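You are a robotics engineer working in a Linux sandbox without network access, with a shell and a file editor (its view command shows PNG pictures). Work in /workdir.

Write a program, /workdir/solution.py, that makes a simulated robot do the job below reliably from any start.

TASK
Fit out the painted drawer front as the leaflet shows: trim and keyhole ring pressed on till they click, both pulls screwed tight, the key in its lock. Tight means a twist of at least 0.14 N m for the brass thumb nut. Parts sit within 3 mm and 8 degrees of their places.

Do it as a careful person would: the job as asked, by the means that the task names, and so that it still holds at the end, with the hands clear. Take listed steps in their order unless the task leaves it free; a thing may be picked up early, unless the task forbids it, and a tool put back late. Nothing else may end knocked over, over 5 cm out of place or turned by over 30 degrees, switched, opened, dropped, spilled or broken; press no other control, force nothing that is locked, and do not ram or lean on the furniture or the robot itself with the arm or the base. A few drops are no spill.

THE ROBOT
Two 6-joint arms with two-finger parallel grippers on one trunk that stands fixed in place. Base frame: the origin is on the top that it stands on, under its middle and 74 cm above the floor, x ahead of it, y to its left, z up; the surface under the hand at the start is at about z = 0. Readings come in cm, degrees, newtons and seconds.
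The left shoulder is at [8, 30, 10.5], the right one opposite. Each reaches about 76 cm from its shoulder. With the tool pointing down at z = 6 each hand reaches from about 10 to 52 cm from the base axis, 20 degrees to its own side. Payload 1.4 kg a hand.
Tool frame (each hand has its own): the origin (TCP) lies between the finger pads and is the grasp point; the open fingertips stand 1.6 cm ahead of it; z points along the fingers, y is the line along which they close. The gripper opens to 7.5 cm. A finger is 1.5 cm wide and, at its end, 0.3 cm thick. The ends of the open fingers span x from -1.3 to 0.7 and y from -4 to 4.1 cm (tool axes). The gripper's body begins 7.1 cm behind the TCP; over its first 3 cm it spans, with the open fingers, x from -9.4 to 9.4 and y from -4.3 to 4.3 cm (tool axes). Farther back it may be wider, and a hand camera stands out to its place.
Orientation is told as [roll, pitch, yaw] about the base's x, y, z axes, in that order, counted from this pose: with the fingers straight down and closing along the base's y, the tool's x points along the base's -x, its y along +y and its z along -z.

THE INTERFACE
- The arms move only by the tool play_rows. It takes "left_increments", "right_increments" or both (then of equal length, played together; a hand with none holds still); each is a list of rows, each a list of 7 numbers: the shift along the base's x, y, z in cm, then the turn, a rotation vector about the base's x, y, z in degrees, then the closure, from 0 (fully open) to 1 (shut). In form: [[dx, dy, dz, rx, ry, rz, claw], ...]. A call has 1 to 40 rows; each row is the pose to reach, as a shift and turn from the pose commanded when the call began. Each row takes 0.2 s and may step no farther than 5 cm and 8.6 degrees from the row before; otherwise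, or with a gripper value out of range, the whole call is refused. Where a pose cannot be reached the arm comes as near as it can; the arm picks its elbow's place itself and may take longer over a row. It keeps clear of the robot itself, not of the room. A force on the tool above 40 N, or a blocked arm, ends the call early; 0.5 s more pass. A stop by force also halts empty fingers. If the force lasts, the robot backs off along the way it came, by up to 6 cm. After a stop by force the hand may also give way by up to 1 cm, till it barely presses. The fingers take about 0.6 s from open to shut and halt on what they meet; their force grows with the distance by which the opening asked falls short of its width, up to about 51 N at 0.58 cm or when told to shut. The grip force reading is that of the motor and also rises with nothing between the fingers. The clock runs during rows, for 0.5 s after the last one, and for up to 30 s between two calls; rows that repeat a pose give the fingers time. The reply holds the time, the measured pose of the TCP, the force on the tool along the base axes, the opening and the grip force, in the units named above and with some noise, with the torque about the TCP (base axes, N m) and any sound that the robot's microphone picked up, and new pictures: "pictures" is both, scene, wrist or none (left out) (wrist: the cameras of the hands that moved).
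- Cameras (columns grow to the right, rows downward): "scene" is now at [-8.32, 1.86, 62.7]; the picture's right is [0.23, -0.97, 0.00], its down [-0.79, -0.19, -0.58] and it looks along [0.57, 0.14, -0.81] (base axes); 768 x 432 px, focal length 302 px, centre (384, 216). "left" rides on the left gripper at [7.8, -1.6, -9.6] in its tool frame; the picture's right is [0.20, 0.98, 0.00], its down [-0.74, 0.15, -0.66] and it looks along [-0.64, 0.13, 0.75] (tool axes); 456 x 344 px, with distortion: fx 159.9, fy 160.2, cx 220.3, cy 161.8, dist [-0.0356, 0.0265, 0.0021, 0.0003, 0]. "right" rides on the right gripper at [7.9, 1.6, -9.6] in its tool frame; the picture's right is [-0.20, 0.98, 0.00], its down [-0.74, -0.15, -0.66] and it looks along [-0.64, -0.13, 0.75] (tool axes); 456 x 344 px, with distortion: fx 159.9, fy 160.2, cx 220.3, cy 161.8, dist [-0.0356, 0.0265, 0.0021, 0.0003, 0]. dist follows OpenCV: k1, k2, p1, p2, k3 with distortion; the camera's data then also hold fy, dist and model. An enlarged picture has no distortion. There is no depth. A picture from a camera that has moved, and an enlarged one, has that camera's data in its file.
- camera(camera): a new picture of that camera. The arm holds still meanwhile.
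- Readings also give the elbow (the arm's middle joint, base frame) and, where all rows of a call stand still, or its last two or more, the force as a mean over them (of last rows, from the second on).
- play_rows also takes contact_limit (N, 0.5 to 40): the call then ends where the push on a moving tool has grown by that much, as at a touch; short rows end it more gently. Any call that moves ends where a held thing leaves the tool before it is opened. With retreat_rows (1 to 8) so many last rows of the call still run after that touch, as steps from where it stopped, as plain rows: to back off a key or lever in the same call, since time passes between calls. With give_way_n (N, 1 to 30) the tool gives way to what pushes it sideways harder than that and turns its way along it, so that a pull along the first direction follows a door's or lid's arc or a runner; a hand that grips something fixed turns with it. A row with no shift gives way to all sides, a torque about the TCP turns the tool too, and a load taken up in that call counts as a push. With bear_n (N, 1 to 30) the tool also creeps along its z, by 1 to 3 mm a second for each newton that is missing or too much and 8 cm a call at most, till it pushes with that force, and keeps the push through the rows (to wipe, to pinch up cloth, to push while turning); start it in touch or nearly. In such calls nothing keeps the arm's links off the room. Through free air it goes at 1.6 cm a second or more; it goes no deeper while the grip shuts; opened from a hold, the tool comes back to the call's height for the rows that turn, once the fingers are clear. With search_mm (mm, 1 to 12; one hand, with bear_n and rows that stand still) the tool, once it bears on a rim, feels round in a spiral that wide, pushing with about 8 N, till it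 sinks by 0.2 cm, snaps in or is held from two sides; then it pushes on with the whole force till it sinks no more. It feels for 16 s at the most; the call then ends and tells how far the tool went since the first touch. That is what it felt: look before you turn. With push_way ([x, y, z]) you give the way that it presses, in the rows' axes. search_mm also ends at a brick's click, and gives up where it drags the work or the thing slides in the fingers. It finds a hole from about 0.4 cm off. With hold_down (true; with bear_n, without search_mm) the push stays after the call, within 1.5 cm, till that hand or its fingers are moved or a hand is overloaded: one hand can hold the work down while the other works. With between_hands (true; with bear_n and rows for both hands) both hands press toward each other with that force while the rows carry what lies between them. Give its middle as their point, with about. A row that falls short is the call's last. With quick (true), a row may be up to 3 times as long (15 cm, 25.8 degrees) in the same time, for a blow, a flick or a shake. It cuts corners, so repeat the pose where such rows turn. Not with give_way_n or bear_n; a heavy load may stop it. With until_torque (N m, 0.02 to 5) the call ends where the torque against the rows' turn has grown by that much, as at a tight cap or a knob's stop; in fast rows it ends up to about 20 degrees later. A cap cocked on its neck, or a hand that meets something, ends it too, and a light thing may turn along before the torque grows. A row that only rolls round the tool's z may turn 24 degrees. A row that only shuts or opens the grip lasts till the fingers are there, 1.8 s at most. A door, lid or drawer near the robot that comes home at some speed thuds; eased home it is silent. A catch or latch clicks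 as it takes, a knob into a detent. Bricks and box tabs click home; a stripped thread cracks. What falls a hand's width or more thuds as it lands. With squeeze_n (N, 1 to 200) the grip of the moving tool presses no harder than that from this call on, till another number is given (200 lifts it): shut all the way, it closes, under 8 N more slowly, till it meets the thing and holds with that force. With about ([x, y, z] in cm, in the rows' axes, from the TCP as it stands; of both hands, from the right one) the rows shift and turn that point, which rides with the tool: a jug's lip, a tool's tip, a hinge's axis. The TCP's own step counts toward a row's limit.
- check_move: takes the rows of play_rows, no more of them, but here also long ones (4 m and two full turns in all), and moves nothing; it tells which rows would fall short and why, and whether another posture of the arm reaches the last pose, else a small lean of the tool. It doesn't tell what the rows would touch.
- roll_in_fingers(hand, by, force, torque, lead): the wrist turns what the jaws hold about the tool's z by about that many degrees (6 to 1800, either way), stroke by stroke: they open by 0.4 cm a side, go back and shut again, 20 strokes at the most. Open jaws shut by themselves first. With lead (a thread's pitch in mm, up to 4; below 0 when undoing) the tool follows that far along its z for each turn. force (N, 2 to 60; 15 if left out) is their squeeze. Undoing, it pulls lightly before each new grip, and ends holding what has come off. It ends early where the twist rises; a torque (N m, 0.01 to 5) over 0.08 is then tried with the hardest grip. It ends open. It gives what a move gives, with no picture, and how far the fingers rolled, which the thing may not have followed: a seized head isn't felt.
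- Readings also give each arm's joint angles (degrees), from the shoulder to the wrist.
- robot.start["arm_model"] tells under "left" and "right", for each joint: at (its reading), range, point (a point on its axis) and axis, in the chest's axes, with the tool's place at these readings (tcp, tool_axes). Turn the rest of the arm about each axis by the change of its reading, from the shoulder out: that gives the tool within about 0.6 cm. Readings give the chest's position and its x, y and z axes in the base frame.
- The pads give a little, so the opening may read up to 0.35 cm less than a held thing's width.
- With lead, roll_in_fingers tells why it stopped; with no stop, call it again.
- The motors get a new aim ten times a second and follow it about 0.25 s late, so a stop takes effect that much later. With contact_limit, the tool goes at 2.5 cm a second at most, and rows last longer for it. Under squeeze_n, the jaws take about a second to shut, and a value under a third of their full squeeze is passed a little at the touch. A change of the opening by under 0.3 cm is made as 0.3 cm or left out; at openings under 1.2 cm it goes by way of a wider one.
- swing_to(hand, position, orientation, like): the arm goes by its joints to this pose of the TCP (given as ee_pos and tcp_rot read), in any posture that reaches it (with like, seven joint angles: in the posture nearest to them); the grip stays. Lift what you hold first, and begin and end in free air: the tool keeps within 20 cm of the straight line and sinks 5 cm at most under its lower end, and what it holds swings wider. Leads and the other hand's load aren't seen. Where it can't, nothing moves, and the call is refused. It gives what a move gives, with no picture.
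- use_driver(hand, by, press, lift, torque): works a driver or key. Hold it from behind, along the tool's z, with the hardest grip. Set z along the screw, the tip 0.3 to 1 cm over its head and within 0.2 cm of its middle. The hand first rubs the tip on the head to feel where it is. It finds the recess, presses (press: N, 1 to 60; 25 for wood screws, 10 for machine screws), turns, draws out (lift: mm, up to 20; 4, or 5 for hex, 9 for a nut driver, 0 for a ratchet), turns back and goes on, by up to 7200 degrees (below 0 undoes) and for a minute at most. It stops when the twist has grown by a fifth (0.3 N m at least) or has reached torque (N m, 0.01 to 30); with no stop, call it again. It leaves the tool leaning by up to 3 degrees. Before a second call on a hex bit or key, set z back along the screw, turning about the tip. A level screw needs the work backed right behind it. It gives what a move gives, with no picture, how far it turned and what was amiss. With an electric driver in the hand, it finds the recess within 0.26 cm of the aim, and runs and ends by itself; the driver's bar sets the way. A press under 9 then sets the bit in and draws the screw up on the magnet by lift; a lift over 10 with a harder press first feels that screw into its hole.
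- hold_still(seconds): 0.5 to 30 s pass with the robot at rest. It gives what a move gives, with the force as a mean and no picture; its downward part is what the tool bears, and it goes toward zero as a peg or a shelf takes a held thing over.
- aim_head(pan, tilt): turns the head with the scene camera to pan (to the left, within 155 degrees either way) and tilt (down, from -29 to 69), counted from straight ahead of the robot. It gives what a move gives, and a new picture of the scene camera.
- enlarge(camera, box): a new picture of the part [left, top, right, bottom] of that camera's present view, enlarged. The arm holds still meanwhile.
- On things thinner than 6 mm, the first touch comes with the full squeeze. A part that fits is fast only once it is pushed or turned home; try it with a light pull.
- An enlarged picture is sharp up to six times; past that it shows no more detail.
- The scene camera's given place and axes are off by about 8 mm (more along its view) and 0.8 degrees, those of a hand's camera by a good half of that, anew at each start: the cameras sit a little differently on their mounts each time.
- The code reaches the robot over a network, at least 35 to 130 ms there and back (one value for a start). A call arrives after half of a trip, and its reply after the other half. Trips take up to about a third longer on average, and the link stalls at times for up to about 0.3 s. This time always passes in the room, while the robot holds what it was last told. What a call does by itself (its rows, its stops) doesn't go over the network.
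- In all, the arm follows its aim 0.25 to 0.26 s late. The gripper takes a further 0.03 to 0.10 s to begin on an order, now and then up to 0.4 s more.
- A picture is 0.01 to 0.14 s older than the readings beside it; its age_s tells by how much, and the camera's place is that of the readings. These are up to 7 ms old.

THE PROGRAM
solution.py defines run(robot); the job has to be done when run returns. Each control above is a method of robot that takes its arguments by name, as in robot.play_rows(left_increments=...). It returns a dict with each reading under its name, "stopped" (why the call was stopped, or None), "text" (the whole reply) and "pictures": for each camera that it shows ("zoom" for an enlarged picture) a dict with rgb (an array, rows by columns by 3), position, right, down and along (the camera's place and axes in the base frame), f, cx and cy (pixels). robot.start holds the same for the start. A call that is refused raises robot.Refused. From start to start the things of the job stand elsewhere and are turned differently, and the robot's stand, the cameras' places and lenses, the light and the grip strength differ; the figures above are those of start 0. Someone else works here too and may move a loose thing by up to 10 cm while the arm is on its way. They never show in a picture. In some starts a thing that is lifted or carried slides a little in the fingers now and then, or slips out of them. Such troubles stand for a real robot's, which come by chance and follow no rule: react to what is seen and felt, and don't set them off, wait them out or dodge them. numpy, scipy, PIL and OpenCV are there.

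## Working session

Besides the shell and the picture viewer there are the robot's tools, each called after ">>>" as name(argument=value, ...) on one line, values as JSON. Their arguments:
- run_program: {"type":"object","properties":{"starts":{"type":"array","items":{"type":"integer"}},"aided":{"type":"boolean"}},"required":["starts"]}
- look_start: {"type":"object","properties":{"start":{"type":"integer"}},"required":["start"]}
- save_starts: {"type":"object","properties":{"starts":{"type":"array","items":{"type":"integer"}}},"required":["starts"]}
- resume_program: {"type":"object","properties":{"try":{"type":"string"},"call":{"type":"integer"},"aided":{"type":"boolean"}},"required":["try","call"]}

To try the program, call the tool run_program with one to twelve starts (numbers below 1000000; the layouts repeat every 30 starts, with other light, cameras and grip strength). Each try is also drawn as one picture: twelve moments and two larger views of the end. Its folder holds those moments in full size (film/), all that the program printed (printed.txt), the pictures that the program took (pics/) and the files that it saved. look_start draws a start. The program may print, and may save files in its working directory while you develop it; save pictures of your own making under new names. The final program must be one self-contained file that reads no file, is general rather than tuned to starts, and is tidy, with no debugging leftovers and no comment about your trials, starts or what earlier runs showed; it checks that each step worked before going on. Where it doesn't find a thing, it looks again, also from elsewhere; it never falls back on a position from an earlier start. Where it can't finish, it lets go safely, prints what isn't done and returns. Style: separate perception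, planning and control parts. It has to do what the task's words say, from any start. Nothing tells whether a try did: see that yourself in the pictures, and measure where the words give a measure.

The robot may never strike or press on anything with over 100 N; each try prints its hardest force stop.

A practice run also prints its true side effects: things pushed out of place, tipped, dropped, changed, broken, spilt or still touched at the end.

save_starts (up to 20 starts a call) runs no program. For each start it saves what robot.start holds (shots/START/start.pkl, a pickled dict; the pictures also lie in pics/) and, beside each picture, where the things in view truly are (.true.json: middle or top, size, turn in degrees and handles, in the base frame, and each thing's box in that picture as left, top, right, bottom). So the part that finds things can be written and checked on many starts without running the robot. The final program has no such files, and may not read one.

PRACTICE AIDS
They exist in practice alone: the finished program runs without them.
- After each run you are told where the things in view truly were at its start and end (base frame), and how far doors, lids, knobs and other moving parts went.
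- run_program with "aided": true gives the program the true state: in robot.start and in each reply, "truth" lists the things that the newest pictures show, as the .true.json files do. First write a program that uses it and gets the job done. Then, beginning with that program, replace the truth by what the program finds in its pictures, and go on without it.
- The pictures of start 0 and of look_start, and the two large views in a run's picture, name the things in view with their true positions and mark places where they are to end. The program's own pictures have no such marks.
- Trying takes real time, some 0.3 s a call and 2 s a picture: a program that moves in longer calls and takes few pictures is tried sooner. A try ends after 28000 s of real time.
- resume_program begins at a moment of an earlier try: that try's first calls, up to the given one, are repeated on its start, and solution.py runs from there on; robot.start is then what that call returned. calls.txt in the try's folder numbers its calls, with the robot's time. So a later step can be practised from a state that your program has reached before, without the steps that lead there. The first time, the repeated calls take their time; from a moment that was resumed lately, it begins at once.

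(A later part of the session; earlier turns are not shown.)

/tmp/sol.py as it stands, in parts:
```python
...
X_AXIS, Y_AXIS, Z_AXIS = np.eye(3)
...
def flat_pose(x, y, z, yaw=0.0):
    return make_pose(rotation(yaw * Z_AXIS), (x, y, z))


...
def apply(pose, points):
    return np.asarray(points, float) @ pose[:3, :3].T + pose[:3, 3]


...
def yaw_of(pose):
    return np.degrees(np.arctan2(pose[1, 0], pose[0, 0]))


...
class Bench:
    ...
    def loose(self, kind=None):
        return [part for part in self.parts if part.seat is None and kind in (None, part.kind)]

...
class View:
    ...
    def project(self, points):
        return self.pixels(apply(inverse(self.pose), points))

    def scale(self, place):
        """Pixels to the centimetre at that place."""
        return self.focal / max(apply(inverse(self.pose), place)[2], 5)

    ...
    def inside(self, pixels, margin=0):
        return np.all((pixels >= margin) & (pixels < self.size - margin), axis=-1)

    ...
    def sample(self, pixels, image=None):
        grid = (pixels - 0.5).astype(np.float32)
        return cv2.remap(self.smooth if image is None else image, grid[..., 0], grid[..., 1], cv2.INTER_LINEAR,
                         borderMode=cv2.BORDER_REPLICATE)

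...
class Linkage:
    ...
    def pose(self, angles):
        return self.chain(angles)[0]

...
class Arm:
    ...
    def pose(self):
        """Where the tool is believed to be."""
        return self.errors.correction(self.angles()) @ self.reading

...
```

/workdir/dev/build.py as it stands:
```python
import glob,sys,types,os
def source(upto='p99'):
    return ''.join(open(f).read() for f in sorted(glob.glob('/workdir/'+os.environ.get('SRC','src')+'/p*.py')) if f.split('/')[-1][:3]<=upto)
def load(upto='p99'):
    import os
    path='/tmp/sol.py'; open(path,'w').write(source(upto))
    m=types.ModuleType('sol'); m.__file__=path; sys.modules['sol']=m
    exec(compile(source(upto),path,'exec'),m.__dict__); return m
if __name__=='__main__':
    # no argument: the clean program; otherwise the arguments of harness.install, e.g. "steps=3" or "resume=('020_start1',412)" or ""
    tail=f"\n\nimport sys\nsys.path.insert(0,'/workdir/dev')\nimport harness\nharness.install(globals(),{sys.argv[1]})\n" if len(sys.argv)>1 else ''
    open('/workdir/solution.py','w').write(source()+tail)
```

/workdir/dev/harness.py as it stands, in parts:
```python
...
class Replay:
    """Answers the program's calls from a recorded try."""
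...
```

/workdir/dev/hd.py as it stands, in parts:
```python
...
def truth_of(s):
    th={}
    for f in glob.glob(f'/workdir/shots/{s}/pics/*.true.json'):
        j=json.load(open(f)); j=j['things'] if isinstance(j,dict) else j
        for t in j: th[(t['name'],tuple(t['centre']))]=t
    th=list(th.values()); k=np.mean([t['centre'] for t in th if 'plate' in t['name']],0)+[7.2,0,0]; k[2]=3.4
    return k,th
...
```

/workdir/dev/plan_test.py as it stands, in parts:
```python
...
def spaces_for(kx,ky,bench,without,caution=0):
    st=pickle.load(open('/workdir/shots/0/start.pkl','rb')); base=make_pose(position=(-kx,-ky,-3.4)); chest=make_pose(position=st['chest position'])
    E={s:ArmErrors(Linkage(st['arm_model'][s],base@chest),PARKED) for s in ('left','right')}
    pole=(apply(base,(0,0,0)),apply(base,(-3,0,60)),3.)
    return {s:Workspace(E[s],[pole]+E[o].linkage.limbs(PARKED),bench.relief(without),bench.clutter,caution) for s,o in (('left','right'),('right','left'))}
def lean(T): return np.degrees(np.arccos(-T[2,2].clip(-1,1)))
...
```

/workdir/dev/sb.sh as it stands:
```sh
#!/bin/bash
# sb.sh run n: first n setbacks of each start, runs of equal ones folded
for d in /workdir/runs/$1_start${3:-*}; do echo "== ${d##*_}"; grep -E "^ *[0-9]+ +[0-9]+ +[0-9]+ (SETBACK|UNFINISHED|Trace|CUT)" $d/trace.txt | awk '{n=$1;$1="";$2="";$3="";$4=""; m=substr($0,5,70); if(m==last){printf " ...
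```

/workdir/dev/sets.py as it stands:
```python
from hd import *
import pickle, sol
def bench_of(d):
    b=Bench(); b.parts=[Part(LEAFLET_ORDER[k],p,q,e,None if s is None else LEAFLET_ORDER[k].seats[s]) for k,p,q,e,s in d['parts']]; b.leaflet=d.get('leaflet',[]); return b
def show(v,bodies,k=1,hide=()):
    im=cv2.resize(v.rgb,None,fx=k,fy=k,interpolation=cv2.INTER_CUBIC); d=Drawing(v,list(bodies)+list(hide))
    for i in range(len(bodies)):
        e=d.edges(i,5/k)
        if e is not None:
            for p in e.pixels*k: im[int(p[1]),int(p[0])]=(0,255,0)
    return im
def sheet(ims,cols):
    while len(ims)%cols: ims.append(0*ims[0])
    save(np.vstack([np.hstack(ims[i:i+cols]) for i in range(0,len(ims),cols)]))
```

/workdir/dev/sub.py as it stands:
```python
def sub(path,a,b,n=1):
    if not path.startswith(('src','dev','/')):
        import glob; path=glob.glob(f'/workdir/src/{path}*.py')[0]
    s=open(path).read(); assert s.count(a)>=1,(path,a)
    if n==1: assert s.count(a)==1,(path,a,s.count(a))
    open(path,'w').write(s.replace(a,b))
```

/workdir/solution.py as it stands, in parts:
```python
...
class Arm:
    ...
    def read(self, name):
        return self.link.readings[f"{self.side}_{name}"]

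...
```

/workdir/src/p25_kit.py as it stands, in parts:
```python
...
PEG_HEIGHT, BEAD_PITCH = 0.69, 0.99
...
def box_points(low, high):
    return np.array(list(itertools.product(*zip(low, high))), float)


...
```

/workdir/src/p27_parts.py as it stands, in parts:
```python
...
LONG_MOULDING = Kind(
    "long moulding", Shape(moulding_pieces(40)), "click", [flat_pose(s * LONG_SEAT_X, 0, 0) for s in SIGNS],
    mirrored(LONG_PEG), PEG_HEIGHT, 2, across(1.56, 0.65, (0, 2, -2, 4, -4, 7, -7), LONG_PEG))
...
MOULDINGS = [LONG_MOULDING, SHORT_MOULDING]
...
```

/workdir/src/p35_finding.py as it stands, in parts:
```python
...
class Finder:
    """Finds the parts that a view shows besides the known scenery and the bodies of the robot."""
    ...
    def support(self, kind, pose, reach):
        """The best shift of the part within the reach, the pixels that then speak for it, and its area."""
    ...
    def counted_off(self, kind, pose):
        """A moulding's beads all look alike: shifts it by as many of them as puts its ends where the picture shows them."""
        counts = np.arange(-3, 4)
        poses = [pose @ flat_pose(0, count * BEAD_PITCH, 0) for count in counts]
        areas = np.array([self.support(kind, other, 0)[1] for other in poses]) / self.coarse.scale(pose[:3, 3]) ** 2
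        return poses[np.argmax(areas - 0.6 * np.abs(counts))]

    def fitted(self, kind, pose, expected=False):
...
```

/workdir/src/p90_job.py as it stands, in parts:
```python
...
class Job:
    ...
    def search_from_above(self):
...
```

```bash
cd /workdir; sed -i 's/Workspace(E\[s\],\[pole\]+E\[o\].linkage.limbs(PARKED),/Workspace(E[s],[pole]+E[o].linkage.limbs(PARKED),[],/' dev/plan_test.py; cat dev/stock_test.py | head -30; cd dev; cat > t.py <<'E'
from sets import *
import json
for s in (2,5,11,17):
    f=f'/workdir/runs/025_start{s}'
    import harness
    r=harness.Replay(f,0,7); 
    try:
        j=Job(r); t=time.time(); j.search_from_above()
    except harness.Done: pass
    print(s,'%.1fs'%(time.time()-t),[(p.pose[:3,3].round(2).tolist(),round(yaw_of(p.pose)),round(p.quality,2)) for p in j.bench.loose() if p.kind in MOULDINGS])
E
python3 t.py
```

```text
"""records the surveys of take_stock in recorded runs (needs the code of that run) -> /tmp/surveys/*.pkl"""
import sys,os; sys.path.insert(0,'/workdir/dev')
from hd import *
import harness, sol
G=vars(sol); os.makedirs('/workdir/pics/surveys',exist_ok=True)
def record(name,until=10**9):
    folder='/workdir/runs/'+name.replace('_','_start'); r=harness.Replay(folder,0,until); _s=sol.survey
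    def survey(bench,view,robot,doubted=()):
        d=dict(rgb=cv2.imencode('.png',view.rgb)[1],f=view.focal,c=view.centre,pose=view.pose,robot=[([(p.points,p.material,p.normal,p.level,p.weight) for p in s.pieces],T) for s,T in robot],
               parts=[(p.kind.name,p.pose,p.quality,p.seat is not None,p in doubted) for p in bench.parts],leaflet=[(p.points,p.material,p.normal,p.level,p.weight) for p in bench.leaflet])
        pickle.dump(d,open(f'/workdir/pics/surveys/{name}_{r.n}.pkl','wb')); return _s(bench,view,robot,doubted)
    sol.survey=survey; sol.print=lambda *a:None
    try: Job(r).take_stock()
    except harness.Done: pass
    sol.survey=_s
def load_survey(key):
    d=pickle.load(open(f'/workdir/pics/surveys/{key}.pkl','rb')); K={k.name:k for k in LEAFLET_ORDER}
    v=View(cv2.imdecode(d['rgb'],1),d['f'],d['c'],d['pose']); robot=[(Shape([Piece(*p) for p in ps]),T) for ps,T in d['robot']]
    b=Bench(); b.leaflet=[Piece(*p) for p in d['leaflet']]; b.parts=[]; doubted=[]
    for n,T,q,seated,dbt in d['parts']:
        k=K[n]; b.parts.append(Part(k,T,q,seat=min(k.seats,key=lambda s:np.linalg.norm(s[:3,3]-T[:3,3])) if seated else None))
        if dbt: doubted.append(b.parts[-1])
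    return b,v,robot,doubted
if __name__=='__main__':
    for n in sys.argv[1:]: record(n)
2 6.4s [([14.63, 0.01, -2.0], -180, 0.71), ([19.45, 0.01, -2.0], -180, 0.71), ([10.88, -29.04, -2.07], -90, 0.71), ([10.86, 29.05, -2.04], -90, 0.71)]
5 0.3s []
11 6.4s [([10.86, 29.06, -2.05], -90, 0.71), ([14.67, 0.02, -2.03], -180, 0.71), ([19.46, 1.01, -2.01], -180, 0.71), ([9.71, -28.78, -1.97], -113, 0.71)]
17 0.3s []
```

```bash
cd /workdir/dev; cat > t.py <<'E'
from sets import *
import harness
_c=Finder.counted_off
def c(s,kind,pose):
    if kind is LONG_MOULDING:
        a=np.array([s.support(kind,pose@flat_pose(0,k*BEAD_PITCH,0),0)[1] for k in range(-3,4)])/s.coarse.scale(pose[:3,3])**2
        if a.max()>20: print('  ',pose[:3,3],'y%.0f'%yaw_of(pose),'%.0f'%a[3],a-a[3],'scale %.1f'%s.coarse.scale(pose[:3,3]))
    return _c(s,kind,pose)
Finder.counted_off=c
for s in (2,11,0,15):
    k,th=truth_of(s); print(s,[np.round(np.array(t['centre'])-k,2) for t in th if 'long' in t['name']])
    r=harness.Replay(f'/workdir/runs/025_start{s}',0,9)
    try: j=Job(r); j.search_from_above()
    except harness.Done: pass
E
python3 t.py
```

```text
2 [array([14.6,  0. , -1.3]), array([19.4,  0. , -1.3])]
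   [14.63  0.01 -2.  ] y-180 65 [-14.7  -11.01  -7.22   0.    -2.84  -6.85 -10.49] scale 5.3
   [19.45  0.01 -2.  ] y-180 60 [-7.45 -3.33 -4.15  0.   -0.03 -2.97 -2.83] scale 5.1
11 [array([14.6,  0. , -1.3]), array([19.4,  0. , -1.3])]
   [14.67  0.02 -2.03] y-180 67 [-14.87  -9.66 -10.98   0.    -9.22 -13.87 -12.64] scale 5.1
   [19.46  0.02 -2.01] y-180 61 [ -6.41 -10.05   1.33   0.    -3.17  -1.1   -5.9 ] scale 5.0
0 [array([14.6,  0. , -1.3]), array([19.4,  0. , -1.3])]
   [19.48  0.   -2.03] y-180 66 [-10.63 -10.34 -10.62   0.    -6.51 -14.11 -10.51] scale 5.5
   [14.66 -0.   -2.03] y-180 65 [ -7.62  -9.59  -6.22   0.    -6.9  -10.5  -10.64] scale 5.7
15 [array([14.6,  0. , -1.3]), array([19.4,  0. , -1.3])]
   [19.44 -0.01 -2.  ] y-180 64 [-10.82  -7.43  -0.18   0.    -6.56  -3.91 -10.62] scale 6.1
   [14.64 -0.01 -2.  ] y180 66 [ -9.25  -9.85  -6.58   0.    -6.38  -9.54 -10.43] scale 6.3
```

```bash
cd /workdir; python3 - <<'E'
import sys; sys.path.insert(0,'dev')
from sub import sub
sub('p35','''        counts = np.arange(-3, 4)
        poses = [pose @ flat_pose(0, count * BEAD_PITCH, 0) for count in counts]
        areas = np.array([self.support(kind, other, 0)[1] for other in poses]) / self.coarse.scale(pose[:3, 3]) ** 2
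        return poses[np.argmax(areas - 0.6 * np.abs(counts))]
''','''        beads, shifts = round(2 * kind.shape.high[1]), np.arange(-4, 5) * BEAD_PITCH
        middles = np.outer(np.arange(beads + 8) - (beads + 7) / 2, BEAD_PITCH * Y_AXIS)
        places = apply(pose, middles[:, None] + box_points((-0.35, -0.2, 0.1), (0.35, 0.2, 1.0)))
        pixels = self.coarse.project(places)
        odds = self.coarse.sample(pixels, self.odds[:2].max(axis=0)) * self.coarse.inside(pixels)
        sums = np.convolve(odds.reshape(-1, 4, 2).min(axis=2).mean(axis=1), np.ones(beads), "valid")
        return pose @ flat_pose(0, shifts[np.argmax(sums - 0.25 * np.abs(shifts))], 0)
''')
E
cd dev; cat > t.py <<'E'
from sets import *
import harness
_cv=np.convolve
def cv(a,b,m):
    r=_cv(a,b,m); LAST[:]=[a,r]; return r
LAST=[]; np.convolve=cv
_c=Finder.counted_off
def c(s,kind,pose):
    r=_c(s,kind,pose); a,u=LAST
    if u.max()>(20 if kind is LONG_MOULDING else 6.5): print('  ',kind.name[:4],pose[:3,3].round(1),'y%.0f'%yaw_of(pose),'%.1f'%u[4],(u-u[4])[2:7].round(1),a[2:6].round(1),a[-6:-2].round(1))
    return r
Finder.counted_off=c
for s in (2,11,0,15,12):
    print(s)
    r=harness.Replay(f'/workdir/runs/025_start{s}',0,9)
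    try: j=Job(r); j.search_from_above()
    except harness.Done: pass
E
python3 t.py | uniq
```

```text
2
   long [14.6  0.  -2. ] y-180 40.0 [-3.9 -1.9  0.  -1.8 -3.8] [-1.  -0.9  1.   1. ] [ 1.   1.  -0.8 -1. ]
   long [19.4  0.  -2. ] y-180 40.0 [-3.9 -1.9  0.  -1.8 -3.8] [-1.  -0.9  1.   1. ] [ 1.   1.  -0.8 -1. ]
   shor [  7.1 -51.5  -3.4] y-69 8.0 [-1.8  0.2  0.  -2.  -4. ] [-1.  -0.8  1.   1. ] [ 1. -1. -1. -1.]
   shor [  7.  -51.2  -3.4] y-81 8.0 [-2.  0.  0. -2. -4.] [-1. -1.  1.  1.] [ 1. -1. -1. -1.]
   shor [  6.6 -51.7  -3.4] y-116 9.7 [-3.3 -1.3  0.  -2.  -4. ] [-1.  -0.6  1.   1. ] [ 1.   0.7 -1.  -1. ]
   shor [  7.1 -50.7  -3.4] y-90 7.7 [-1.7  0.   0.  -2.  -4. ] [-1. -1.  1.  1.] [ 0.7 -1.  -1.  -1. ]
   shor [ 10.9 -29.   -2.1] y-90 10.0 [-4. -2.  0. -2. -4.] [-1. -1.  1.  1.] [ 1.  1. -1. -1.]
   shor [10.9 29.  -2. ] y-90 10.0 [-4. -2.  0. -2. -4.] [-1. -1.  1.  1.] [ 1.  1. -1. -1.]
11
   long [14.7  0.  -2. ] y-180 40.0 [-3.9 -1.9  0.  -2.  -4. ] [-1.  -0.9  1.   1. ] [ 1.  1. -1. -1.]
   long [19.5  0.  -2. ] y-180 40.0 [-3.9 -1.9  0.  -1.8 -3.8] [-1.  -0.9  1.   1. ] [ 1.   1.  -0.8 -1. ]
   shor [  7.1 -50.5  -3.4] y-90 8.0 [-2.  0.  0. -2. -4.] [-1. -1.  1.  1.] [ 1. -1. -1. -1.]
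   shor [  7.  -50.   -3.4] y-81 7.0 [-1.  0.  0. -2. -4.] [-1. -1.  1.  1.] [ 0. -1. -1. -1.]
   shor [  6.7 -50.4  -3.4] y-111 7.2 [-2.7 -1.2  0.  -0.2 -1. ] [-1.  -1.  -0.   0.7] [ 0.5  0.2 -0.2  0. ]
   shor [10.9 29.1 -2. ] y-90 10.0 [-4.  -2.   0.  -1.9 -3.9] [-1. -1.  1.  1.] [ 1.   1.  -0.9 -1. ]
   shor [  9.7 -28.8  -2. ] y-113 10.0 [-4. -2.  0. -2. -4.] [-1. -1.  1.  1.] [ 1.  1. -1. -1.]
0
   long [19.5  0.  -2. ] y-180 40.0 [-3.9 -1.9  0.  -1.9 -3.9] [-1.  -0.9  1.   1. ] [ 1.   1.  -0.9 -1. ]
   long [14.7 -0.  -2. ] y-180 40.0 [-4. -2.  0. -2. -4.] [-1. -1.  1.  1.] [ 1.  1. -1. -1.]
   shor [  6.9 -51.2  -3.4] y-71 8.0 [-2. -0.  0. -2. -4.] [-1. -1.  1.  1.] [ 1. -1. -1. -1.]
   shor [  6.9 -51.2  -3.4] y-81 8.0 [-2.  0.  0. -2. -4.] [-1. -1.  1.  1.] [ 1. -1. -1. -1.]
   shor [  6.1 -50.8  -3.4] y-92 8.1 [-4.  -2.   0.  -0.1 -2.1] [-1.  -1.  -0.9  1. ] [ 1.  1. -1. -1.]
   shor [  6.5 -51.4  -3.4] y-118 10.0 [-4.  -2.   0.  -1.6 -3.6] [-1. -1.  1.  1.] [ 1.   1.  -0.6 -1. ]
   shor [-14.6 -22.5  -3.4] y-170 10.0 [-4. -2.  0. -2. -4.] [-1. -1.  1.  1.] [ 1.  1. -1. -1.]
   shor [10.9 29.1 -2.1] y-90 10.0 [-4. -2.  0. -2. -4.] [-1. -1.  1.  1.] [ 1.  1. -1. -1.]
15
   long [19.4 -0.  -2. ] y-180 40.0 [-3.9 -1.9  0.  -2.  -4. ] [-1.  -0.9  1.   1. ] [ 1.  1. -1. -1.]
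   long [14.6 -0.  -2. ] y180 40.0 [-4.  -2.   0.  -1.9 -3.9] [-1. -1.  1.  1.] [ 1.   1.  -0.9 -1. ]
   shor [  6.8 -51.2  -3.4] y-73 8.1 [-2.1 -0.1  0.  -2.  -4. ] [-1. -1.  1.  1.] [ 1.  -0.9 -1.  -1. ]
   shor [  7.1 -50.5  -3.4] y-98 7.9 [-1.9  0.   0.  -2.  -4. ] [-1. -1.  1.  1.] [ 0.9 -1.  -1.  -1. ]
   shor [  6.3 -51.6  -3.4] y-116 9.5 [-4.  -2.   0.  -1.1 -3.1] [-1.  -1.   0.5  1. ] [ 1.   1.  -0.6 -1. ]
   shor [  7.  -51.2  -3.4] y-86 8.0 [-2.  0.  0. -2. -4.] [-1. -1.  1.  1.] [ 1. -1. -1. -1.]
   shor [-14.5 -16.6  -3.4] y178 10.0 [-4. -2.  0. -2. -4.] [-1. -1.  1.  1.] [ 1.  1. -1. -1.]
   shor [10.9 29.1 -2.1] y-90 10.0 [-4. -2.  0. -2. -4.] [-1. -1.  1.  1.] [ 1.  1. -1. -1.]
12
   long [19.4 -0.  -2. ] y-180 40.0 [-4. -2.  0. -2. -4.] [-1. -1.  1.  1.] [ 1.  1. -1. -1.]
   long [14.6 -0.  -2. ] y-180 40.0 [-4. -2.  0. -2. -4.] [-1. -1.  1.  1.] [ 1.  1. -1. -1.]
   shor [  6.3 -51.2  -3.4] y-92 9.4 [-4.  -2.   0.  -1.4 -3.4] [-1.  -1.   0.4  1. ] [ 1.  1. -1. -1.]
   shor [  6.5 -51.6  -3.4] y-116 10.0 [-3.8 -1.8  0.  -1.6 -3.6] [-1.  -0.8  1.   1. ] [ 1.   1.  -0.6 -1. ]
   shor [  7.  -50.5  -3.4] y-97 8.0 [-2.  0.  0. -2. -4.] [-1. -1.  1.  1.] [ 1. -1. -1. -1.]
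   shor [  6.9 -51.3  -3.4] y-72 8.0 [-2.  0.  0. -2. -4.] [-1. -1.  1.  1.] [ 1. -1. -1. -1.]
   shor [-12.2 -29.4  -3.4] y177 10.0 [-4. -2.  0. -2. -4.] [-1. -1.  1.  1.] [ 1.  1. -1. -1.]
   shor [10.9 29.1 -2.1] y-90 10.0 [-4. -2.  0. -2. -4.] [-1. -1.  1.  1.] [ 1.  1. -1. -1.]
```

```bash
cd /workdir; cp -r src src_026; python3 dev/build.py "only={12:'SS'},wall=4200"; python3 -c "import ast;ast.parse(open('solution.py').read())"
```

```text
(no output)
```

>>> run_program(starts=[1,3,4,7,8,9,10,13,14,19,12], aided=true)

```text
start 1: the program ran to its end; ended at 1614 s after 1428 calls; force stops 0; side effects: none; picture: runs/026_start1/film.png
truly, at the start (base frame, cm): brass back plate middle [22.0, 51.5, 2.9], turned -90.0 degrees; brass bail pull middle [28.1, 50.5, 2.2], turned -90.0 degrees; brass back plate middle [22.0, -17.5, 2.9], turned -90.0 degrees; brass bail pull middle [28.1, -16.5, 2.2], turned -90.0 degrees; drawer key middle [49.5, -21.5, 4.3], turned -90.0 degrees; long moulding middle [43.8, 17.0, 2.1], turned -90.0 degrees; short moulding middle [40.0, 46.0, 2.1], turned -90.0 degrees; left carved leaf middle [37.3, 55.5, 2.0], turned -90.0 degrees; corner rosette middle [48.5, 42.0, 2.1], turned -90.0 degrees; corner rosette middle [49.3, 48.5, 2.1], turned -90.0 degrees; brass thumb nut middle [52.8, 43.6, 1.2], turned -164.0 degrees; brass thumb nut middle [49.7, 62.6, 1.0], turned 36.0 degrees; long moulding middle [48.6, 17.0, 2.1], turned -90.0 degrees; short moulding middle [40.0, -12.0, 2.1], turned -90.0 degrees; right carved leaf middle [37.3, -21.5, 2.0], turned -90.0 degrees; corner rosette middle [50.3, -11.1, 2.1], turned -79.0 degrees
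truly, at the end (base frame, cm): brass back plate middle [30.7, 30.4, 4.1], turned -90.0 degrees; brass bail pull middle [28.6, 30.4, 4.2], turned -91.0 degrees; brass back plate middle [30.7, 3.4, 4.1], turned -90.0 degrees; brass bail pull middle [28.6, 3.5, 4.2], turned -90.0 degrees; drawer key middle [29.5, 16.9, 5.1], turned -90.0 degrees; long moulding middle [22.0, 17.0, 4.1], turned -90.0 degrees; short moulding middle [29.1, 39.1, 4.1], turned -90.0 degrees; left carved leaf middle [29.7, 21.4, 4.1], turned -90.0 degrees; corner rosette middle [36.2, 39.1, 4.1], turned -135.0 degrees; corner rosette middle [22.0, 39.1, 4.1], turned 0.0 degrees; brass thumb nut middle [30.7, 33.7, 5.7], turned 97.0 degrees; brass thumb nut middle [30.7, 27.3, 5.7], turned -152.0 degrees; long moulding middle [36.2, 17.0, 4.1], turned -90.0 degrees; short moulding middle [29.1, -5.1, 4.1], turned -90.0 degrees; right carved leaf middle [29.7, 12.5, 4.1], turned -90.0 degrees; corner rosette middle [22.0, -5.1, 4.1], turned 0.0 degrees
The drawer front is fitted out.
setbacks 3 t 1614 calls 1428 cpu 219 rss 228

start 3: the program ran to its end; ended at 1304 s after 1117 calls; force stops 0; side effects: none; picture: runs/026_start3/film.png
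truly, at the start (base frame, cm): brass back plate middle [22.0, 46.5, 2.9], turned -90.0 degrees; brass bail pull middle [28.1, 45.5, 2.2], turned -90.0 degrees; brass back plate middle [22.0, -22.5, 2.9], turned -90.0 degrees; brass bail pull middle [28.1, -21.5, 2.2], turned -90.0 degrees; drawer key middle [49.5, -26.5, 4.3], turned -90.0 degrees; long moulding middle [43.8, 12.0, 2.1], turned -90.0 degrees; short moulding middle [40.0, 41.0, 2.1], turned -90.0 degrees; left carved leaf middle [37.3, 50.5, 2.0], turned -90.0 degrees; corner rosette middle [47.6, 36.5, 2.1], turned -162.0 degrees; corner rosette middle [41.5, 36.3, 2.1], turned 171.0 degrees; brass thumb nut middle [38.0, 44.6, 2.6], turned -82.0 degrees; brass thumb nut middle [44.3, 55.2, 1.2], turned -101.0 degrees; long moulding middle [48.6, 12.0, 2.1], turned -90.0 degrees; short moulding middle [40.0, -17.0, 2.1], turned -90.0 degrees; right carved leaf middle [38.1, -24.6, 2.0], turned 75.0 degrees; corner rosette middle [50.6, -13.6, 2.1], turned -74.0 degrees
truly, at the end (base frame, cm): brass back plate middle [30.8, 25.4, 4.1], turned -90.0 degrees; brass bail pull middle [28.6, 25.4, 4.2], turned -90.0 degrees; brass back plate middle [30.8, -1.4, 4.1], turned -90.0 degrees; brass bail pull middle [28.7, -1.4, 4.2], turned -90.0 degrees; drawer key middle [29.5, 11.9, 5.1], turned -90.0 degrees; long moulding middle [22.1, 12.0, 4.1], turned -90.0 degrees; short moulding middle [29.1, 34.1, 4.1], turned -89.0 degrees; left carved leaf middle [29.7, 16.5, 4.1], turned -90.0 degrees; corner rosette middle [36.2, 34.1, 4.1], turned -135.0 degrees; corner rosette middle [22.0, 34.1, 4.1], turned -45.0 degrees; brass thumb nut middle [30.7, 28.7, 5.7], turned -8.0 degrees; brass thumb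 nut middle [30.8, 22.3, 5.7], turned -79.0 degrees; long moulding middle [36.3, 12.0, 4.1], turned -90.0 degrees; short moulding middle [29.2, -10.1, 4.1], turned -90.0 degrees; right carved leaf middle [29.7, 7.6, 4.1], turned -89.0 degrees; corner rosette middle [22.1, -10.1, 4.1], turned 0.0 degrees
The drawer front is fitted out.
setbacks 3 t 1304 calls 1117 cpu 148 rss 219

start 4: the program ran to its end; ended at 1664 s after 1366 calls; force stops 0; side effects: none; picture: runs/026_start4/film.png
truly, at the start (base frame, cm): brass back plate middle [22.0, 56.5, 2.9], turned -90.0 degrees; brass bail pull middle [28.1, 55.5, 2.2], turned -90.0 degrees; brass back plate middle [22.0, -12.5, 2.9], turned -90.0 degrees; brass bail pull middle [28.1, -11.5, 2.2], turned -90.0 degrees; drawer key middle [49.5, -16.5, 4.3], turned -90.0 degrees; long moulding middle [43.8, 22.0, 2.1], turned -90.0 degrees; short moulding middle [40.0, 51.0, 2.1], turned -90.0 degrees; left carved leaf middle [37.3, 60.5, 2.0], turned -90.0 degrees; corner rosette middle [48.5, 47.0, 2.1], turned -90.0 degrees; corner rosette middle [49.3, 53.5, 2.1], turned -90.0 degrees; brass thumb nut middle [44.5, 55.5, 2.6], turned 90.0 degrees; brass thumb nut middle [46.8, 67.0, 0.9], turned -121.0 degrees; long moulding middle [48.6, 22.0, 2.1], turned -90.0 degrees; short moulding middle [40.0, -7.0, 2.1], turned -90.0 degrees; right carved leaf middle [36.0, -15.3, 2.0], turned 103.0 degrees; corner rosette middle [49.5, -2.6, 2.1], turned -157.0 degrees
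truly, at the end (base frame, cm): brass back plate middle [30.7, 35.4, 4.1], turned -90.0 degrees; brass bail pull middle [28.6, 35.4, 4.2], turned -91.0 degrees; brass back plate middle [30.8, 8.5, 4.1], turned -90.0 degrees; brass bail pull middle [28.6, 8.4, 4.2], turned -90.0 degrees; drawer key middle [29.7, 22.1, 5.1], turned -90.0 degrees; long moulding middle [22.0, 22.0, 4.1], turned -90.0 degrees; short moulding middle [29.1, 44.1, 4.1], turned -89.0 degrees; left carved leaf middle [29.7, 26.4, 4.1], turned -90.0 degrees; corner rosette middle [36.2, 44.1, 4.1], turned -135.0 degrees; corner rosette middle [22.0, 44.1, 4.1], turned -90.0 degrees; brass thumb nut middle [30.7, 38.7, 5.7], turned 144.0 degrees; brass thumb nut middle [30.8, 5.3, 5.7], turned -142.0 degrees; long moulding middle [36.2, 22.0, 4.1], turned -90.0 degrees; short moulding middle [29.2, -0.1, 4.1], turned -90.0 degrees; right carved leaf middle [29.7, 17.5, 4.1], turned -90.0 degrees; corner rosette middle [22.1, -0.1, 4.1], turned -135.0 degrees
The drawer front is fitted out.
setbacks 0 t 1664 calls 1366 cpu 218 rss 213

start 7: the program ran to its end; ended at 1258 s after 1121 calls; force stops 0; side effects: none; picture: runs/026_start7/film.png
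truly, at the start (base frame, cm): brass back plate middle [22.0, 46.5, 2.9], turned -90.0 degrees; brass bail pull middle [28.1, 45.5, 2.2], turned -90.0 degrees; brass back plate middle [22.0, -22.5, 2.9], turned -90.0 degrees; brass bail pull middle [28.1, -21.5, 2.2], turned -90.0 degrees; drawer key middle [49.5, -26.5, 4.3], turned -90.0 degrees; long moulding middle [43.8, 12.0, 2.1], turned -90.0 degrees; short moulding middle [40.0, 41.0, 2.1], turned -90.0 degrees; left carved leaf middle [36.9, 52.0, 2.0], turned 52.0 degrees; corner rosette middle [45.1, 36.2, 2.1], turned 95.0 degrees; corner rosette middle [50.2, 44.7, 2.1], turned -69.0 degrees; brass thumb nut middle [53.9, 38.8, 1.1], turned -93.0 degrees; brass thumb nut middle [44.5, 51.0, 2.6], turned 90.0 degrees; long moulding middle [48.6, 12.0, 2.1], turned -90.0 degrees; short moulding middle [40.0, -17.0, 2.1], turned -90.0 degrees; right carved leaf middle [37.3, -26.5, 2.0], turned -90.0 degrees; corner rosette middle [48.5, -13.0, 2.1], turned -90.0 degrees
truly, at the end (base frame, cm): brass back plate middle [30.7, 25.4, 4.1], turned -90.0 degrees; brass bail pull middle [28.5, 25.4, 4.2], turned -90.0 degrees; brass back plate middle [30.7, -1.6, 4.1], turned -90.0 degrees; brass bail pull middle [28.6, -1.6, 4.2], turned -90.0 degrees; drawer key middle [29.5, 11.9, 5.1], turned -90.0 degrees; long moulding middle [22.0, 11.9, 4.1], turned -90.0 degrees; short moulding middle [29.1, 34.0, 4.1], turned -90.0 degrees; left carved leaf middle [29.7, 16.4, 4.1], turned -90.0 degrees; corner rosette middle [36.2, 34.0, 4.1], turned 89.0 degrees; corner rosette middle [22.0, 34.0, 4.1], turned -180.0 degrees; brass thumb nut middle [30.7, -4.8, 5.7], turned 5.0 degrees; brass thumb nut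 middle [30.7, 28.6, 5.7], turned 160.0 degrees; long moulding middle [36.2, 11.9, 4.1], turned -90.0 degrees; short moulding middle [29.1, -10.2, 4.1], turned -90.0 degrees; right carved leaf middle [29.7, 7.5, 4.1], turned -90.0 degrees; corner rosette middle [36.2, -10.2, 4.1], turned -90.0 degrees
The drawer front is fitted out.
setbacks 0 t 1258 calls 1121 cpu 120 rss 235

start 8: the program ran to its end; ended at 1360 s after 1074 calls; force stops 0; side effects: none; picture: runs/026_start8/film.png
truly, at the start (base frame, cm): brass back plate middle [22.0, 36.5, 2.9], turned -90.0 degrees; brass bail pull middle [28.1, 35.5, 2.2], turned -90.0 degrees; brass back plate middle [22.0, -32.5, 2.9], turned -90.0 degrees; brass bail pull middle [28.1, -31.5, 2.2], turned -90.0 degrees; drawer key middle [49.5, -36.5, 4.3], turned -90.0 degrees; long moulding middle [43.8, 2.0, 2.1], turned -90.0 degrees; short moulding middle [40.0, 31.0, 2.1], turned -90.0 degrees; left carved leaf middle [37.3, 40.5, 2.0], turned -90.0 degrees; corner rosette middle [48.5, 27.0, 2.1], turned -90.0 degrees; corner rosette middle [49.3, 33.5, 2.1], turned -90.0 degrees; brass thumb nut middle [50.2, 45.3, 1.2], turned 27.0 degrees; long moulding middle [48.6, 2.0, 2.1], turned -90.0 degrees; short moulding middle [40.0, -27.0, 2.1], turned -90.0 degrees; right carved leaf middle [37.3, -36.5, 2.0], turned -90.0 degrees; corner rosette middle [48.5, -23.0, 2.1], turned -90.0 degrees; corner rosette middle [49.3, -29.5, 2.1], turned -90.0 degrees
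truly, at the end (base frame, cm): brass back plate middle [30.8, 15.4, 4.1], turned -90.0 degrees; brass bail pull middle [28.6, 15.5, 4.2], turned -90.0 degrees; brass back plate middle [30.8, -11.5, 4.1], turned -90.0 degrees; brass bail pull middle [28.7, -11.5, 4.2], turned -90.0 degrees; drawer key middle [29.4, 1.9, 5.1], turned 90.0 degrees; long moulding middle [36.2, 2.0, 4.1], turned -90.0 degrees; short moulding middle [29.1, 24.1, 4.1], turned -90.0 degrees; left carved leaf middle [29.7, 6.5, 4.1], turned -90.0 degrees; corner rosette middle [36.2, 24.1, 4.1], turned 0.0 degrees; corner rosette middle [22.0, 24.1, 4.1], turned -45.0 degrees; brass thumb nut middle [30.7, -14.7, 5.7], turned -78.0 degrees; brass thumb nut middle [30.7, 18.7, 5.7], turned 56.0 degrees; long moulding middle [22.0, 2.0, 4.1], turned -90.0 degrees; short moulding middle [29.1, -20.1, 4.1], turned -90.0 degrees; right carved leaf middle [29.7, -2.4, 4.1], turned -90.0 degrees; corner rosette middle [22.0, -20.1, 4.1], turned -89.0 degrees
The drawer front is fitted out.
setbacks 0 t 1360 calls 1074 cpu 155 rss 194

start 9: the program ran to its end; ended at 1628 s after 1611 calls; force stops 0; side effects: none; picture: runs/026_start9/film.png
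truly, at the start (base frame, cm): brass back plate middle [17.0, 41.5, 2.9], turned -90.0 degrees; brass bail pull middle [23.1, 40.5, 2.2], turned -90.0 degrees; brass back plate middle [17.0, -27.5, 2.9], turned -90.0 degrees; brass bail pull middle [23.1, -26.5, 2.2], turned -90.0 degrees; drawer key middle [44.5, -31.5, 4.3], turned -90.0 degrees; long moulding middle [38.8, 7.0, 2.1], turned -90.0 degrees; short moulding middle [35.0, 36.0, 2.1], turned -90.0 degrees; left carved leaf middle [32.3, 45.5, 2.0], turned -90.0 degrees; corner rosette middle [43.5, 32.0, 2.1], turned -90.0 degrees; corner rosette middle [39.0, 41.1, 2.1], turned 91.0 degrees; brass thumb nut middle [44.3, 50.2, 1.2], turned -65.0 degrees; brass thumb nut middle [39.5, 46.0, 2.6], turned 90.0 degrees; long moulding middle [43.6, 7.0, 2.1], turned -90.0 degrees; short moulding middle [35.0, -22.0, 2.1], turned -90.0 degrees; right carved leaf middle [30.7, -31.9, 2.0], turned 169.0 degrees; corner rosette middle [43.5, -18.0, 2.1], turned -90.0 degrees
truly, at the end (base frame, cm): brass back plate middle [25.7, 20.4, 4.1], turned -90.0 degrees; brass bail pull middle [23.6, 20.5, 4.2], turned -90.0 degrees; brass back plate middle [25.8, -6.5, 4.1], turned 90.0 degrees; brass bail pull middle [23.6, -6.5, 4.2], turned -90.0 degrees; drawer key middle [21.8, 5.6, 4.4], turned 126.0 degrees; long moulding middle [17.0, 7.0, 4.1], turned -90.0 degrees; short moulding middle [24.1, 29.1, 4.1], turned -90.0 degrees; left carved leaf middle [24.7, 11.4, 4.1], turned -90.0 degrees; corner rosette middle [31.2, 29.1, 4.1], turned -90.0 degrees; corner rosette middle [17.0, 29.1, 4.1], turned 90.0 degrees; brass thumb nut middle [25.7, 17.3, 5.7], turned -43.0 degrees; brass thumb nut middle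 [25.7, 23.7, 5.7], turned 173.0 degrees; long moulding middle [31.2, 7.0, 4.1], turned -90.0 degrees; short moulding middle [24.2, -15.1, 4.1], turned -90.0 degrees; right carved leaf middle [24.7, 2.6, 4.1], turned -90.0 degrees; corner rosette middle [31.3, -15.1, 4.1], turned -90.0 degrees
Stopped, as no key is to be found. Not fitted: 1 x key.
setbacks 8 t 1628 calls 1611 cpu 166 rss 246

start 10: the program ran to its end; ended at 1232 s after 1140 calls; force stops 0; side effects: none; picture: runs/026_start10/film.png
truly, at the start (base frame, cm): brass back plate middle [17.0, 46.5, 2.9], turned -90.0 degrees; brass bail pull middle [23.1, 45.5, 2.2], turned -90.0 degrees; brass back plate middle [17.0, -22.5, 2.9], turned -90.0 degrees; brass bail pull middle [23.1, -21.5, 2.2], turned -90.0 degrees; drawer key middle [44.5, -26.5, 4.3], turned -90.0 degrees; long moulding middle [38.8, 12.0, 2.1], turned -90.0 degrees; short moulding middle [35.0, 41.0, 2.1], turned -90.0 degrees; left carved leaf middle [32.3, 50.5, 2.0], turned -90.0 degrees; corner rosette middle [43.5, 37.0, 2.1], turned -90.0 degrees; corner rosette middle [45.4, 45.0, 2.1], turned 175.0 degrees; brass thumb nut middle [46.5, 55.4, 1.1], turned 169.0 degrees; brass thumb nut middle [39.1, 46.8, 2.6], turned 57.0 degrees; long moulding middle [43.6, 12.0, 2.1], turned -90.0 degrees; short moulding middle [32.9, -16.3, 2.1], turned 103.0 degrees; right carved leaf middle [32.3, -26.5, 2.0], turned -90.0 degrees; corner rosette middle [43.5, -13.0, 2.1], turned -90.0 degrees
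truly, at the end (base frame, cm): brass back plate middle [25.7, 25.4, 4.1], turned -90.0 degrees; brass bail pull middle [23.6, 25.4, 4.2], turned -90.0 degrees; brass back plate middle [25.7, -1.6, 4.1], turned -90.0 degrees; brass bail pull middle [23.5, -1.6, 4.2], turned -90.0 degrees; drawer key middle [24.5, 11.8, 5.1], turned 90.0 degrees; long moulding middle [17.0, 11.9, 4.1], turned -90.0 degrees; short moulding middle [24.1, 34.0, 4.1], turned -90.0 degrees; left carved leaf middle [24.7, 16.4, 4.1], turned -90.0 degrees; corner rosette middle [31.2, 34.0, 4.1], turned -45.0 degrees; corner rosette middle [17.0, 34.0, 4.1], turned 45.0 degrees; brass thumb nut middle [25.7, 22.2, 5.7], turned 109.0 degrees; brass thumb nut middle [25.7, 28.6, 5.7], turned -91.0 degrees; long moulding middle [31.2, 11.9, 4.1], turned -90.0 degrees; short moulding middle [24.1, -10.2, 4.1], turned 90.0 degrees; right carved leaf middle [24.7, 7.5, 4.1], turned -90.0 degrees; corner rosette middle [31.2, -10.2, 4.1], turned -135.0 degrees
The drawer front is fitted out.
setbacks 1 t 1232 calls 1140 cpu 117 rss 233

start 13: the program ran to its end; ended at 1361 s after 1177 calls; force stops 0; side effects: none; picture: runs/026_start13/film.png
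truly, at the start (base frame, cm): brass back plate middle [22.0, 46.5, 2.9], turned -90.0 degrees; brass bail pull middle [28.1, 45.5, 2.2], turned -90.0 degrees; brass back plate middle [22.0, -22.5, 2.9], turned -90.0 degrees; brass bail pull middle [28.1, -21.5, 2.2], turned -90.0 degrees; drawer key middle [49.5, -26.5, 4.3], turned -90.0 degrees; long moulding middle [43.8, 12.0, 2.1], turned -90.0 degrees; short moulding middle [40.0, 41.0, 2.1], turned -90.0 degrees; left carved leaf middle [37.3, 50.5, 2.0], turned -90.0 degrees; corner rosette middle [48.5, 37.0, 2.1], turned -90.0 degrees; corner rosette middle [49.3, 43.5, 2.1], turned -90.0 degrees; brass thumb nut middle [44.5, 45.5, 2.6], turned 90.0 degrees; brass thumb nut middle [30.2, 57.0, 0.9], turned 16.0 degrees; long moulding middle [48.6, 12.0, 2.1], turned -90.0 degrees; short moulding middle [40.0, -17.0, 2.1], turned -90.0 degrees; right carved leaf middle [37.3, -26.5, 2.0], turned -90.0 degrees; corner rosette middle [50.3, -14.4, 2.1], turned -39.0 degrees
truly, at the end (base frame, cm): brass back plate middle [30.7, 25.5, 4.1], turned -90.0 degrees; brass bail pull middle [28.6, 25.5, 4.2], turned -90.0 degrees; brass back plate middle [30.7, -1.5, 4.1], turned -90.0 degrees; brass bail pull middle [28.6, -1.4, 4.2], turned -91.0 degrees; drawer key middle [29.6, 11.9, 5.1], turned 91.0 degrees; long moulding middle [22.0, 12.0, 4.1], turned -90.0 degrees; short moulding middle [29.1, 34.1, 4.1], turned -90.0 degrees; left carved leaf middle [29.7, 16.5, 4.1], turned -90.0 degrees; corner rosette middle [36.2, 34.1, 4.1], turned -45.0 degrees; corner rosette middle [22.0, 34.1, 4.1], turned -45.0 degrees; brass thumb nut middle [30.7, 28.7, 5.7], turned 179.0 degrees; brass thumb nut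 middle [30.7, 22.3, 5.7], turned 152.0 degrees; long moulding middle [36.2, 12.0, 4.1], turned -90.0 degrees; short moulding middle [29.2, -10.1, 4.1], turned -90.0 degrees; right carved leaf middle [29.7, 7.6, 4.1], turned -90.0 degrees; corner rosette middle [22.1, -10.1, 4.1], turned 46.0 degrees
The drawer front is fitted out.
setbacks 4 t 1361 calls 1177 cpu 108 rss 232

start 14: the program ran to its end; ended at 421 s after 433 calls; force stops 0; side effects: none; picture: runs/026_start14/film.png
truly, at the start (base frame, cm): brass back plate middle [22.0, 36.5, 2.9], turned -90.0 degrees; brass bail pull middle [28.1, 35.5, 2.2], turned -90.0 degrees; brass back plate middle [22.0, -32.5, 2.9], turned -90.0 degrees; brass bail pull middle [28.1, -31.5, 2.2], turned -90.0 degrees; drawer key middle [49.5, -36.5, 4.3], turned -90.0 degrees; long moulding middle [43.8, 2.0, 2.1], turned -90.0 degrees; short moulding middle [46.7, 33.8, 2.1], turned 67.0 degrees; left carved leaf middle [37.3, 40.5, 2.0], turned -90.0 degrees; corner rosette middle [48.5, 27.0, 2.1], turned -90.0 degrees; corner rosette middle [28.8, 43.7, 2.1], turned -113.0 degrees; brass thumb nut middle [47.8, 46.7, 1.1], turned 1.0 degrees; long moulding middle [48.6, 2.0, 2.1], turned -90.0 degrees; short moulding middle [37.8, -30.0, 2.1], turned -114.0 degrees; right carved leaf middle [37.3, -36.5, 2.0], turned -90.0 degrees; corner rosette middle [45.8, -22.1, 2.1], turned 159.0 degrees; corner rosette middle [52.6, -30.0, 1.5], turned 164.0 degrees
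truly, at the end (base frame, cm): brass back plate middle [22.0, 36.5, 2.9], turned -90.0 degrees; brass bail pull middle [28.1, 35.5, 2.2], turned -90.0 degrees; brass back plate middle [22.0, -32.5, 2.9], turned -90.0 degrees; brass bail pull middle [28.1, -31.5, 2.2], turned -90.0 degrees; drawer key middle [49.5, -36.5, 4.3], turned -90.0 degrees; long moulding middle [36.3, 2.0, 4.1], turned -90.0 degrees; short moulding middle [29.2, 24.1, 4.1], turned 90.0 degrees; left carved leaf middle [37.3, 40.5, 2.0], turned -90.0 degrees; corner rosette middle [36.3, 24.1, 4.1], turned -90.0 degrees; corner rosette middle [22.1, 24.1, 4.1], turned -90.0 degrees; brass thumb nut middle [17.2, 41.9, 1.2], turned -164.0 degrees; brass thumb nut middle [47.8, 46.7, 1.1], turned 1.0 degrees; long moulding middle [22.1, 2.0, 4.1], turned -90.0 degrees; short moulding middle [29.2, -20.1, 4.1], turned -90.0 degrees; right carved leaf middle [37.3, -36.5, 2.0], turned -90.0 degrees; corner rosette middle [36.3, -20.1, 4.1], turned 135.0 degrees
Stopped, as the drawer front isn't seen where it was. Not fitted: 1 x rosette, 1 x left leaf, 1 x right leaf, 1 x keyhole ring, 2 x back plate, 2 x bail, 4 x thumb nut, 1 x key.
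setbacks 3 t 421 calls 433 cpu 68 rss 212

start 19: the program ran to its end; ended at 1377 s after 1141 calls; force stops 0; side effects: none; picture: runs/026_start19/film.png
truly, at the start (base frame, cm): brass back plate middle [22.0, 51.5, 2.9], turned -90.0 degrees; brass bail pull middle [28.1, 50.5, 2.2], turned -90.0 degrees; brass back plate middle [22.0, -17.5, 2.9], turned -90.0 degrees; brass bail pull middle [28.1, -16.5, 2.2], turned -90.0 degrees; drawer key middle [49.5, -21.5, 4.3], turned -90.0 degrees; long moulding middle [43.8, 17.0, 2.1], turned -90.0 degrees; short moulding middle [40.0, 46.0, 2.1], turned -90.0 degrees; left carved leaf middle [36.6, 54.9, 2.0], turned -126.0 degrees; corner rosette middle [48.5, 42.0, 2.1], turned -90.0 degrees; corner rosette middle [49.3, 48.5, 2.1], turned -90.0 degrees; brass thumb nut middle [44.5, 50.5, 2.6], turned 90.0 degrees; brass thumb nut middle [44.5, 56.0, 2.6], turned 90.0 degrees; long moulding middle [48.6, 17.0, 2.1], turned -90.0 degrees; short moulding middle [40.0, -12.0, 2.1], turned -90.0 degrees; right carved leaf middle [37.3, -21.5, 2.0], turned -90.0 degrees; corner rosette middle [49.3, -7.2, 2.1], turned -28.0 degrees
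truly, at the end (base frame, cm): brass back plate middle [30.7, 30.4, 4.1], turned -90.0 degrees; brass bail pull middle [28.5, 30.4, 4.2], turned -90.0 degrees; brass back plate middle [30.8, 3.6, 4.1], turned -90.0 degrees; brass bail pull middle [28.6, 3.6, 4.2], turned -90.0 degrees; drawer key middle [29.5, 17.1, 5.1], turned -90.0 degrees; long moulding middle [22.0, 17.0, 4.1], turned -90.0 degrees; short moulding middle [29.1, 39.1, 4.1], turned -90.0 degrees; left carved leaf middle [29.7, 21.4, 4.1], turned -90.0 degrees; corner rosette middle [36.2, 39.1, 4.1], turned -90.0 degrees; corner rosette middle [22.0, 39.1, 4.1], turned -90.0 degrees; brass thumb nut middle [30.7, 27.3, 5.7], turned -80.0 degrees; brass thumb nut middle [30.7, 33.7, 5.7], turned -42.0 degrees; long moulding middle [36.2, 17.0, 4.1], turned -90.0 degrees; short moulding middle [29.1, -5.1, 4.1], turned -90.0 degrees; right carved leaf middle [29.7, 12.5, 4.1], turned -90.0 degrees; corner rosette middle [22.0, -5.1, 4.1], turned -180.0 degrees
The drawer front is fitted out.
setbacks 2 t 1376 calls 1141 cpu 186 rss 221

start 12: the program ran to its end; ended at 216 s after 169 calls; force stops 0; side effects: none; picture: runs/026_start12/film.png
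truly, at the start (base frame, cm): brass back plate middle [22.0, 36.5, 2.9], turned -90.0 degrees; brass bail pull middle [28.1, 35.5, 2.2], turned -90.0 degrees; brass back plate middle [22.0, -32.5, 2.9], turned -90.0 degrees; brass bail pull middle [28.1, -31.5, 2.2], turned -90.0 degrees; drawer key middle [49.5, -36.5, 4.3], turned -90.0 degrees; long moulding middle [43.8, 2.0, 2.1], turned -90.0 degrees; short moulding middle [40.0, 31.0, 2.1], turned -90.0 degrees; left carved leaf middle [37.3, 40.5, 2.0], turned -90.0 degrees; corner rosette middle [48.5, 27.0, 2.1], turned -90.0 degrees; corner rosette middle [49.3, 33.5, 2.1], turned -90.0 degrees; brass thumb nut middle [31.0, 49.4, 1.0], turned -166.0 degrees; brass thumb nut middle [44.5, 41.0, 2.6], turned 90.0 degrees; long moulding middle [48.6, 2.0, 2.1], turned -90.0 degrees; short moulding middle [17.0, -27.4, 0.7], turned 177.0 degrees; right carved leaf middle [37.3, -36.5, 2.0], turned -90.0 degrees; corner rosette middle [44.1, -25.7, 2.1], turned 102.0 degrees
truly, at the end (base frame, cm): brass back plate middle [22.0, 36.5, 2.9], turned -90.0 degrees; brass bail pull middle [28.1, 35.5, 2.2], turned -90.0 degrees; brass back plate middle [22.0, -32.5, 2.9], turned -90.0 degrees; brass bail pull middle [28.1, -31.5, 2.2], turned -90.0 degrees; drawer key middle [49.5, -36.5, 4.3], turned -90.0 degrees; long moulding middle [43.8, 2.0, 2.1], turned -90.0 degrees; short moulding middle [29.2, 24.1, 4.1], turned -90.0 degrees; left carved leaf middle [37.3, 40.5, 2.0], turned -90.0 degrees; corner rosette middle [48.5, 27.0, 2.1], turned -90.0 degrees; corner rosette middle [49.3, 33.5, 2.1], turned -90.0 degrees; brass thumb nut middle [31.0, 49.4, 1.0], turned -166.0 degrees; brass thumb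 nut middle [44.5, 41.0, 2.6], turned 90.0 degrees; long moulding middle [48.6, 2.0, 2.1], turned -90.0 degrees; short moulding middle [29.2, -20.1, 4.1], turned 90.0 degrees; right carved leaf middle [37.3, -36.5, 2.0], turned -90.0 degrees; corner rosette middle [44.1, -25.7, 2.1], turned 102.0 degrees
left: 
setbacks 1 t 216 calls 169 cpu 38 rss 235
```

```bash
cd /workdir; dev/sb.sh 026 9
```

```text
== start1
stopped in row 6 (right hand): the held thing left the tool; the comma @576
stopped in row 31 (left hand): the held thing left the tool; the comma @882
stopped in row 4 (left hand): the held thing left the tool; the comman @1022
== start10
the rosette isn't where it was seen @285
== start12
the short moulding isn't where it was seen @93
== start13
stopped in row 3 (left hand): the held thing left the tool; the comman @33,527
the thumb nut has left the fingers @722
stopped in row 1 (right hand): the held thing left the tool; the comma @723
== start14
stopped in row 3 (left hand): the held thing left the tool; the comman @83
the long moulding doesn't go on @170
the rosette can't be lined up with its place @423
== start19
the rosette isn't where it was seen @282
stopped in row 3 (left hand): the held thing left the tool; the comman @419
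== start3
stopped in row 7 (left hand): the held thing left the tool; the comman @68
stopped in row 3 (left hand): the held thing left the tool; the comman @562
stopped in row 3 (right hand): the held thing left the tool; the comma @609
== start4
== start7
== start8
== start9
the right leaf doesn't go on @443
the fingers have missed the back plate @625
the thumb nut isn't where it was seen @874
the key doesn't sit in its place @1253
the key isn't where it was seen @1262,1379,1491,1602
```

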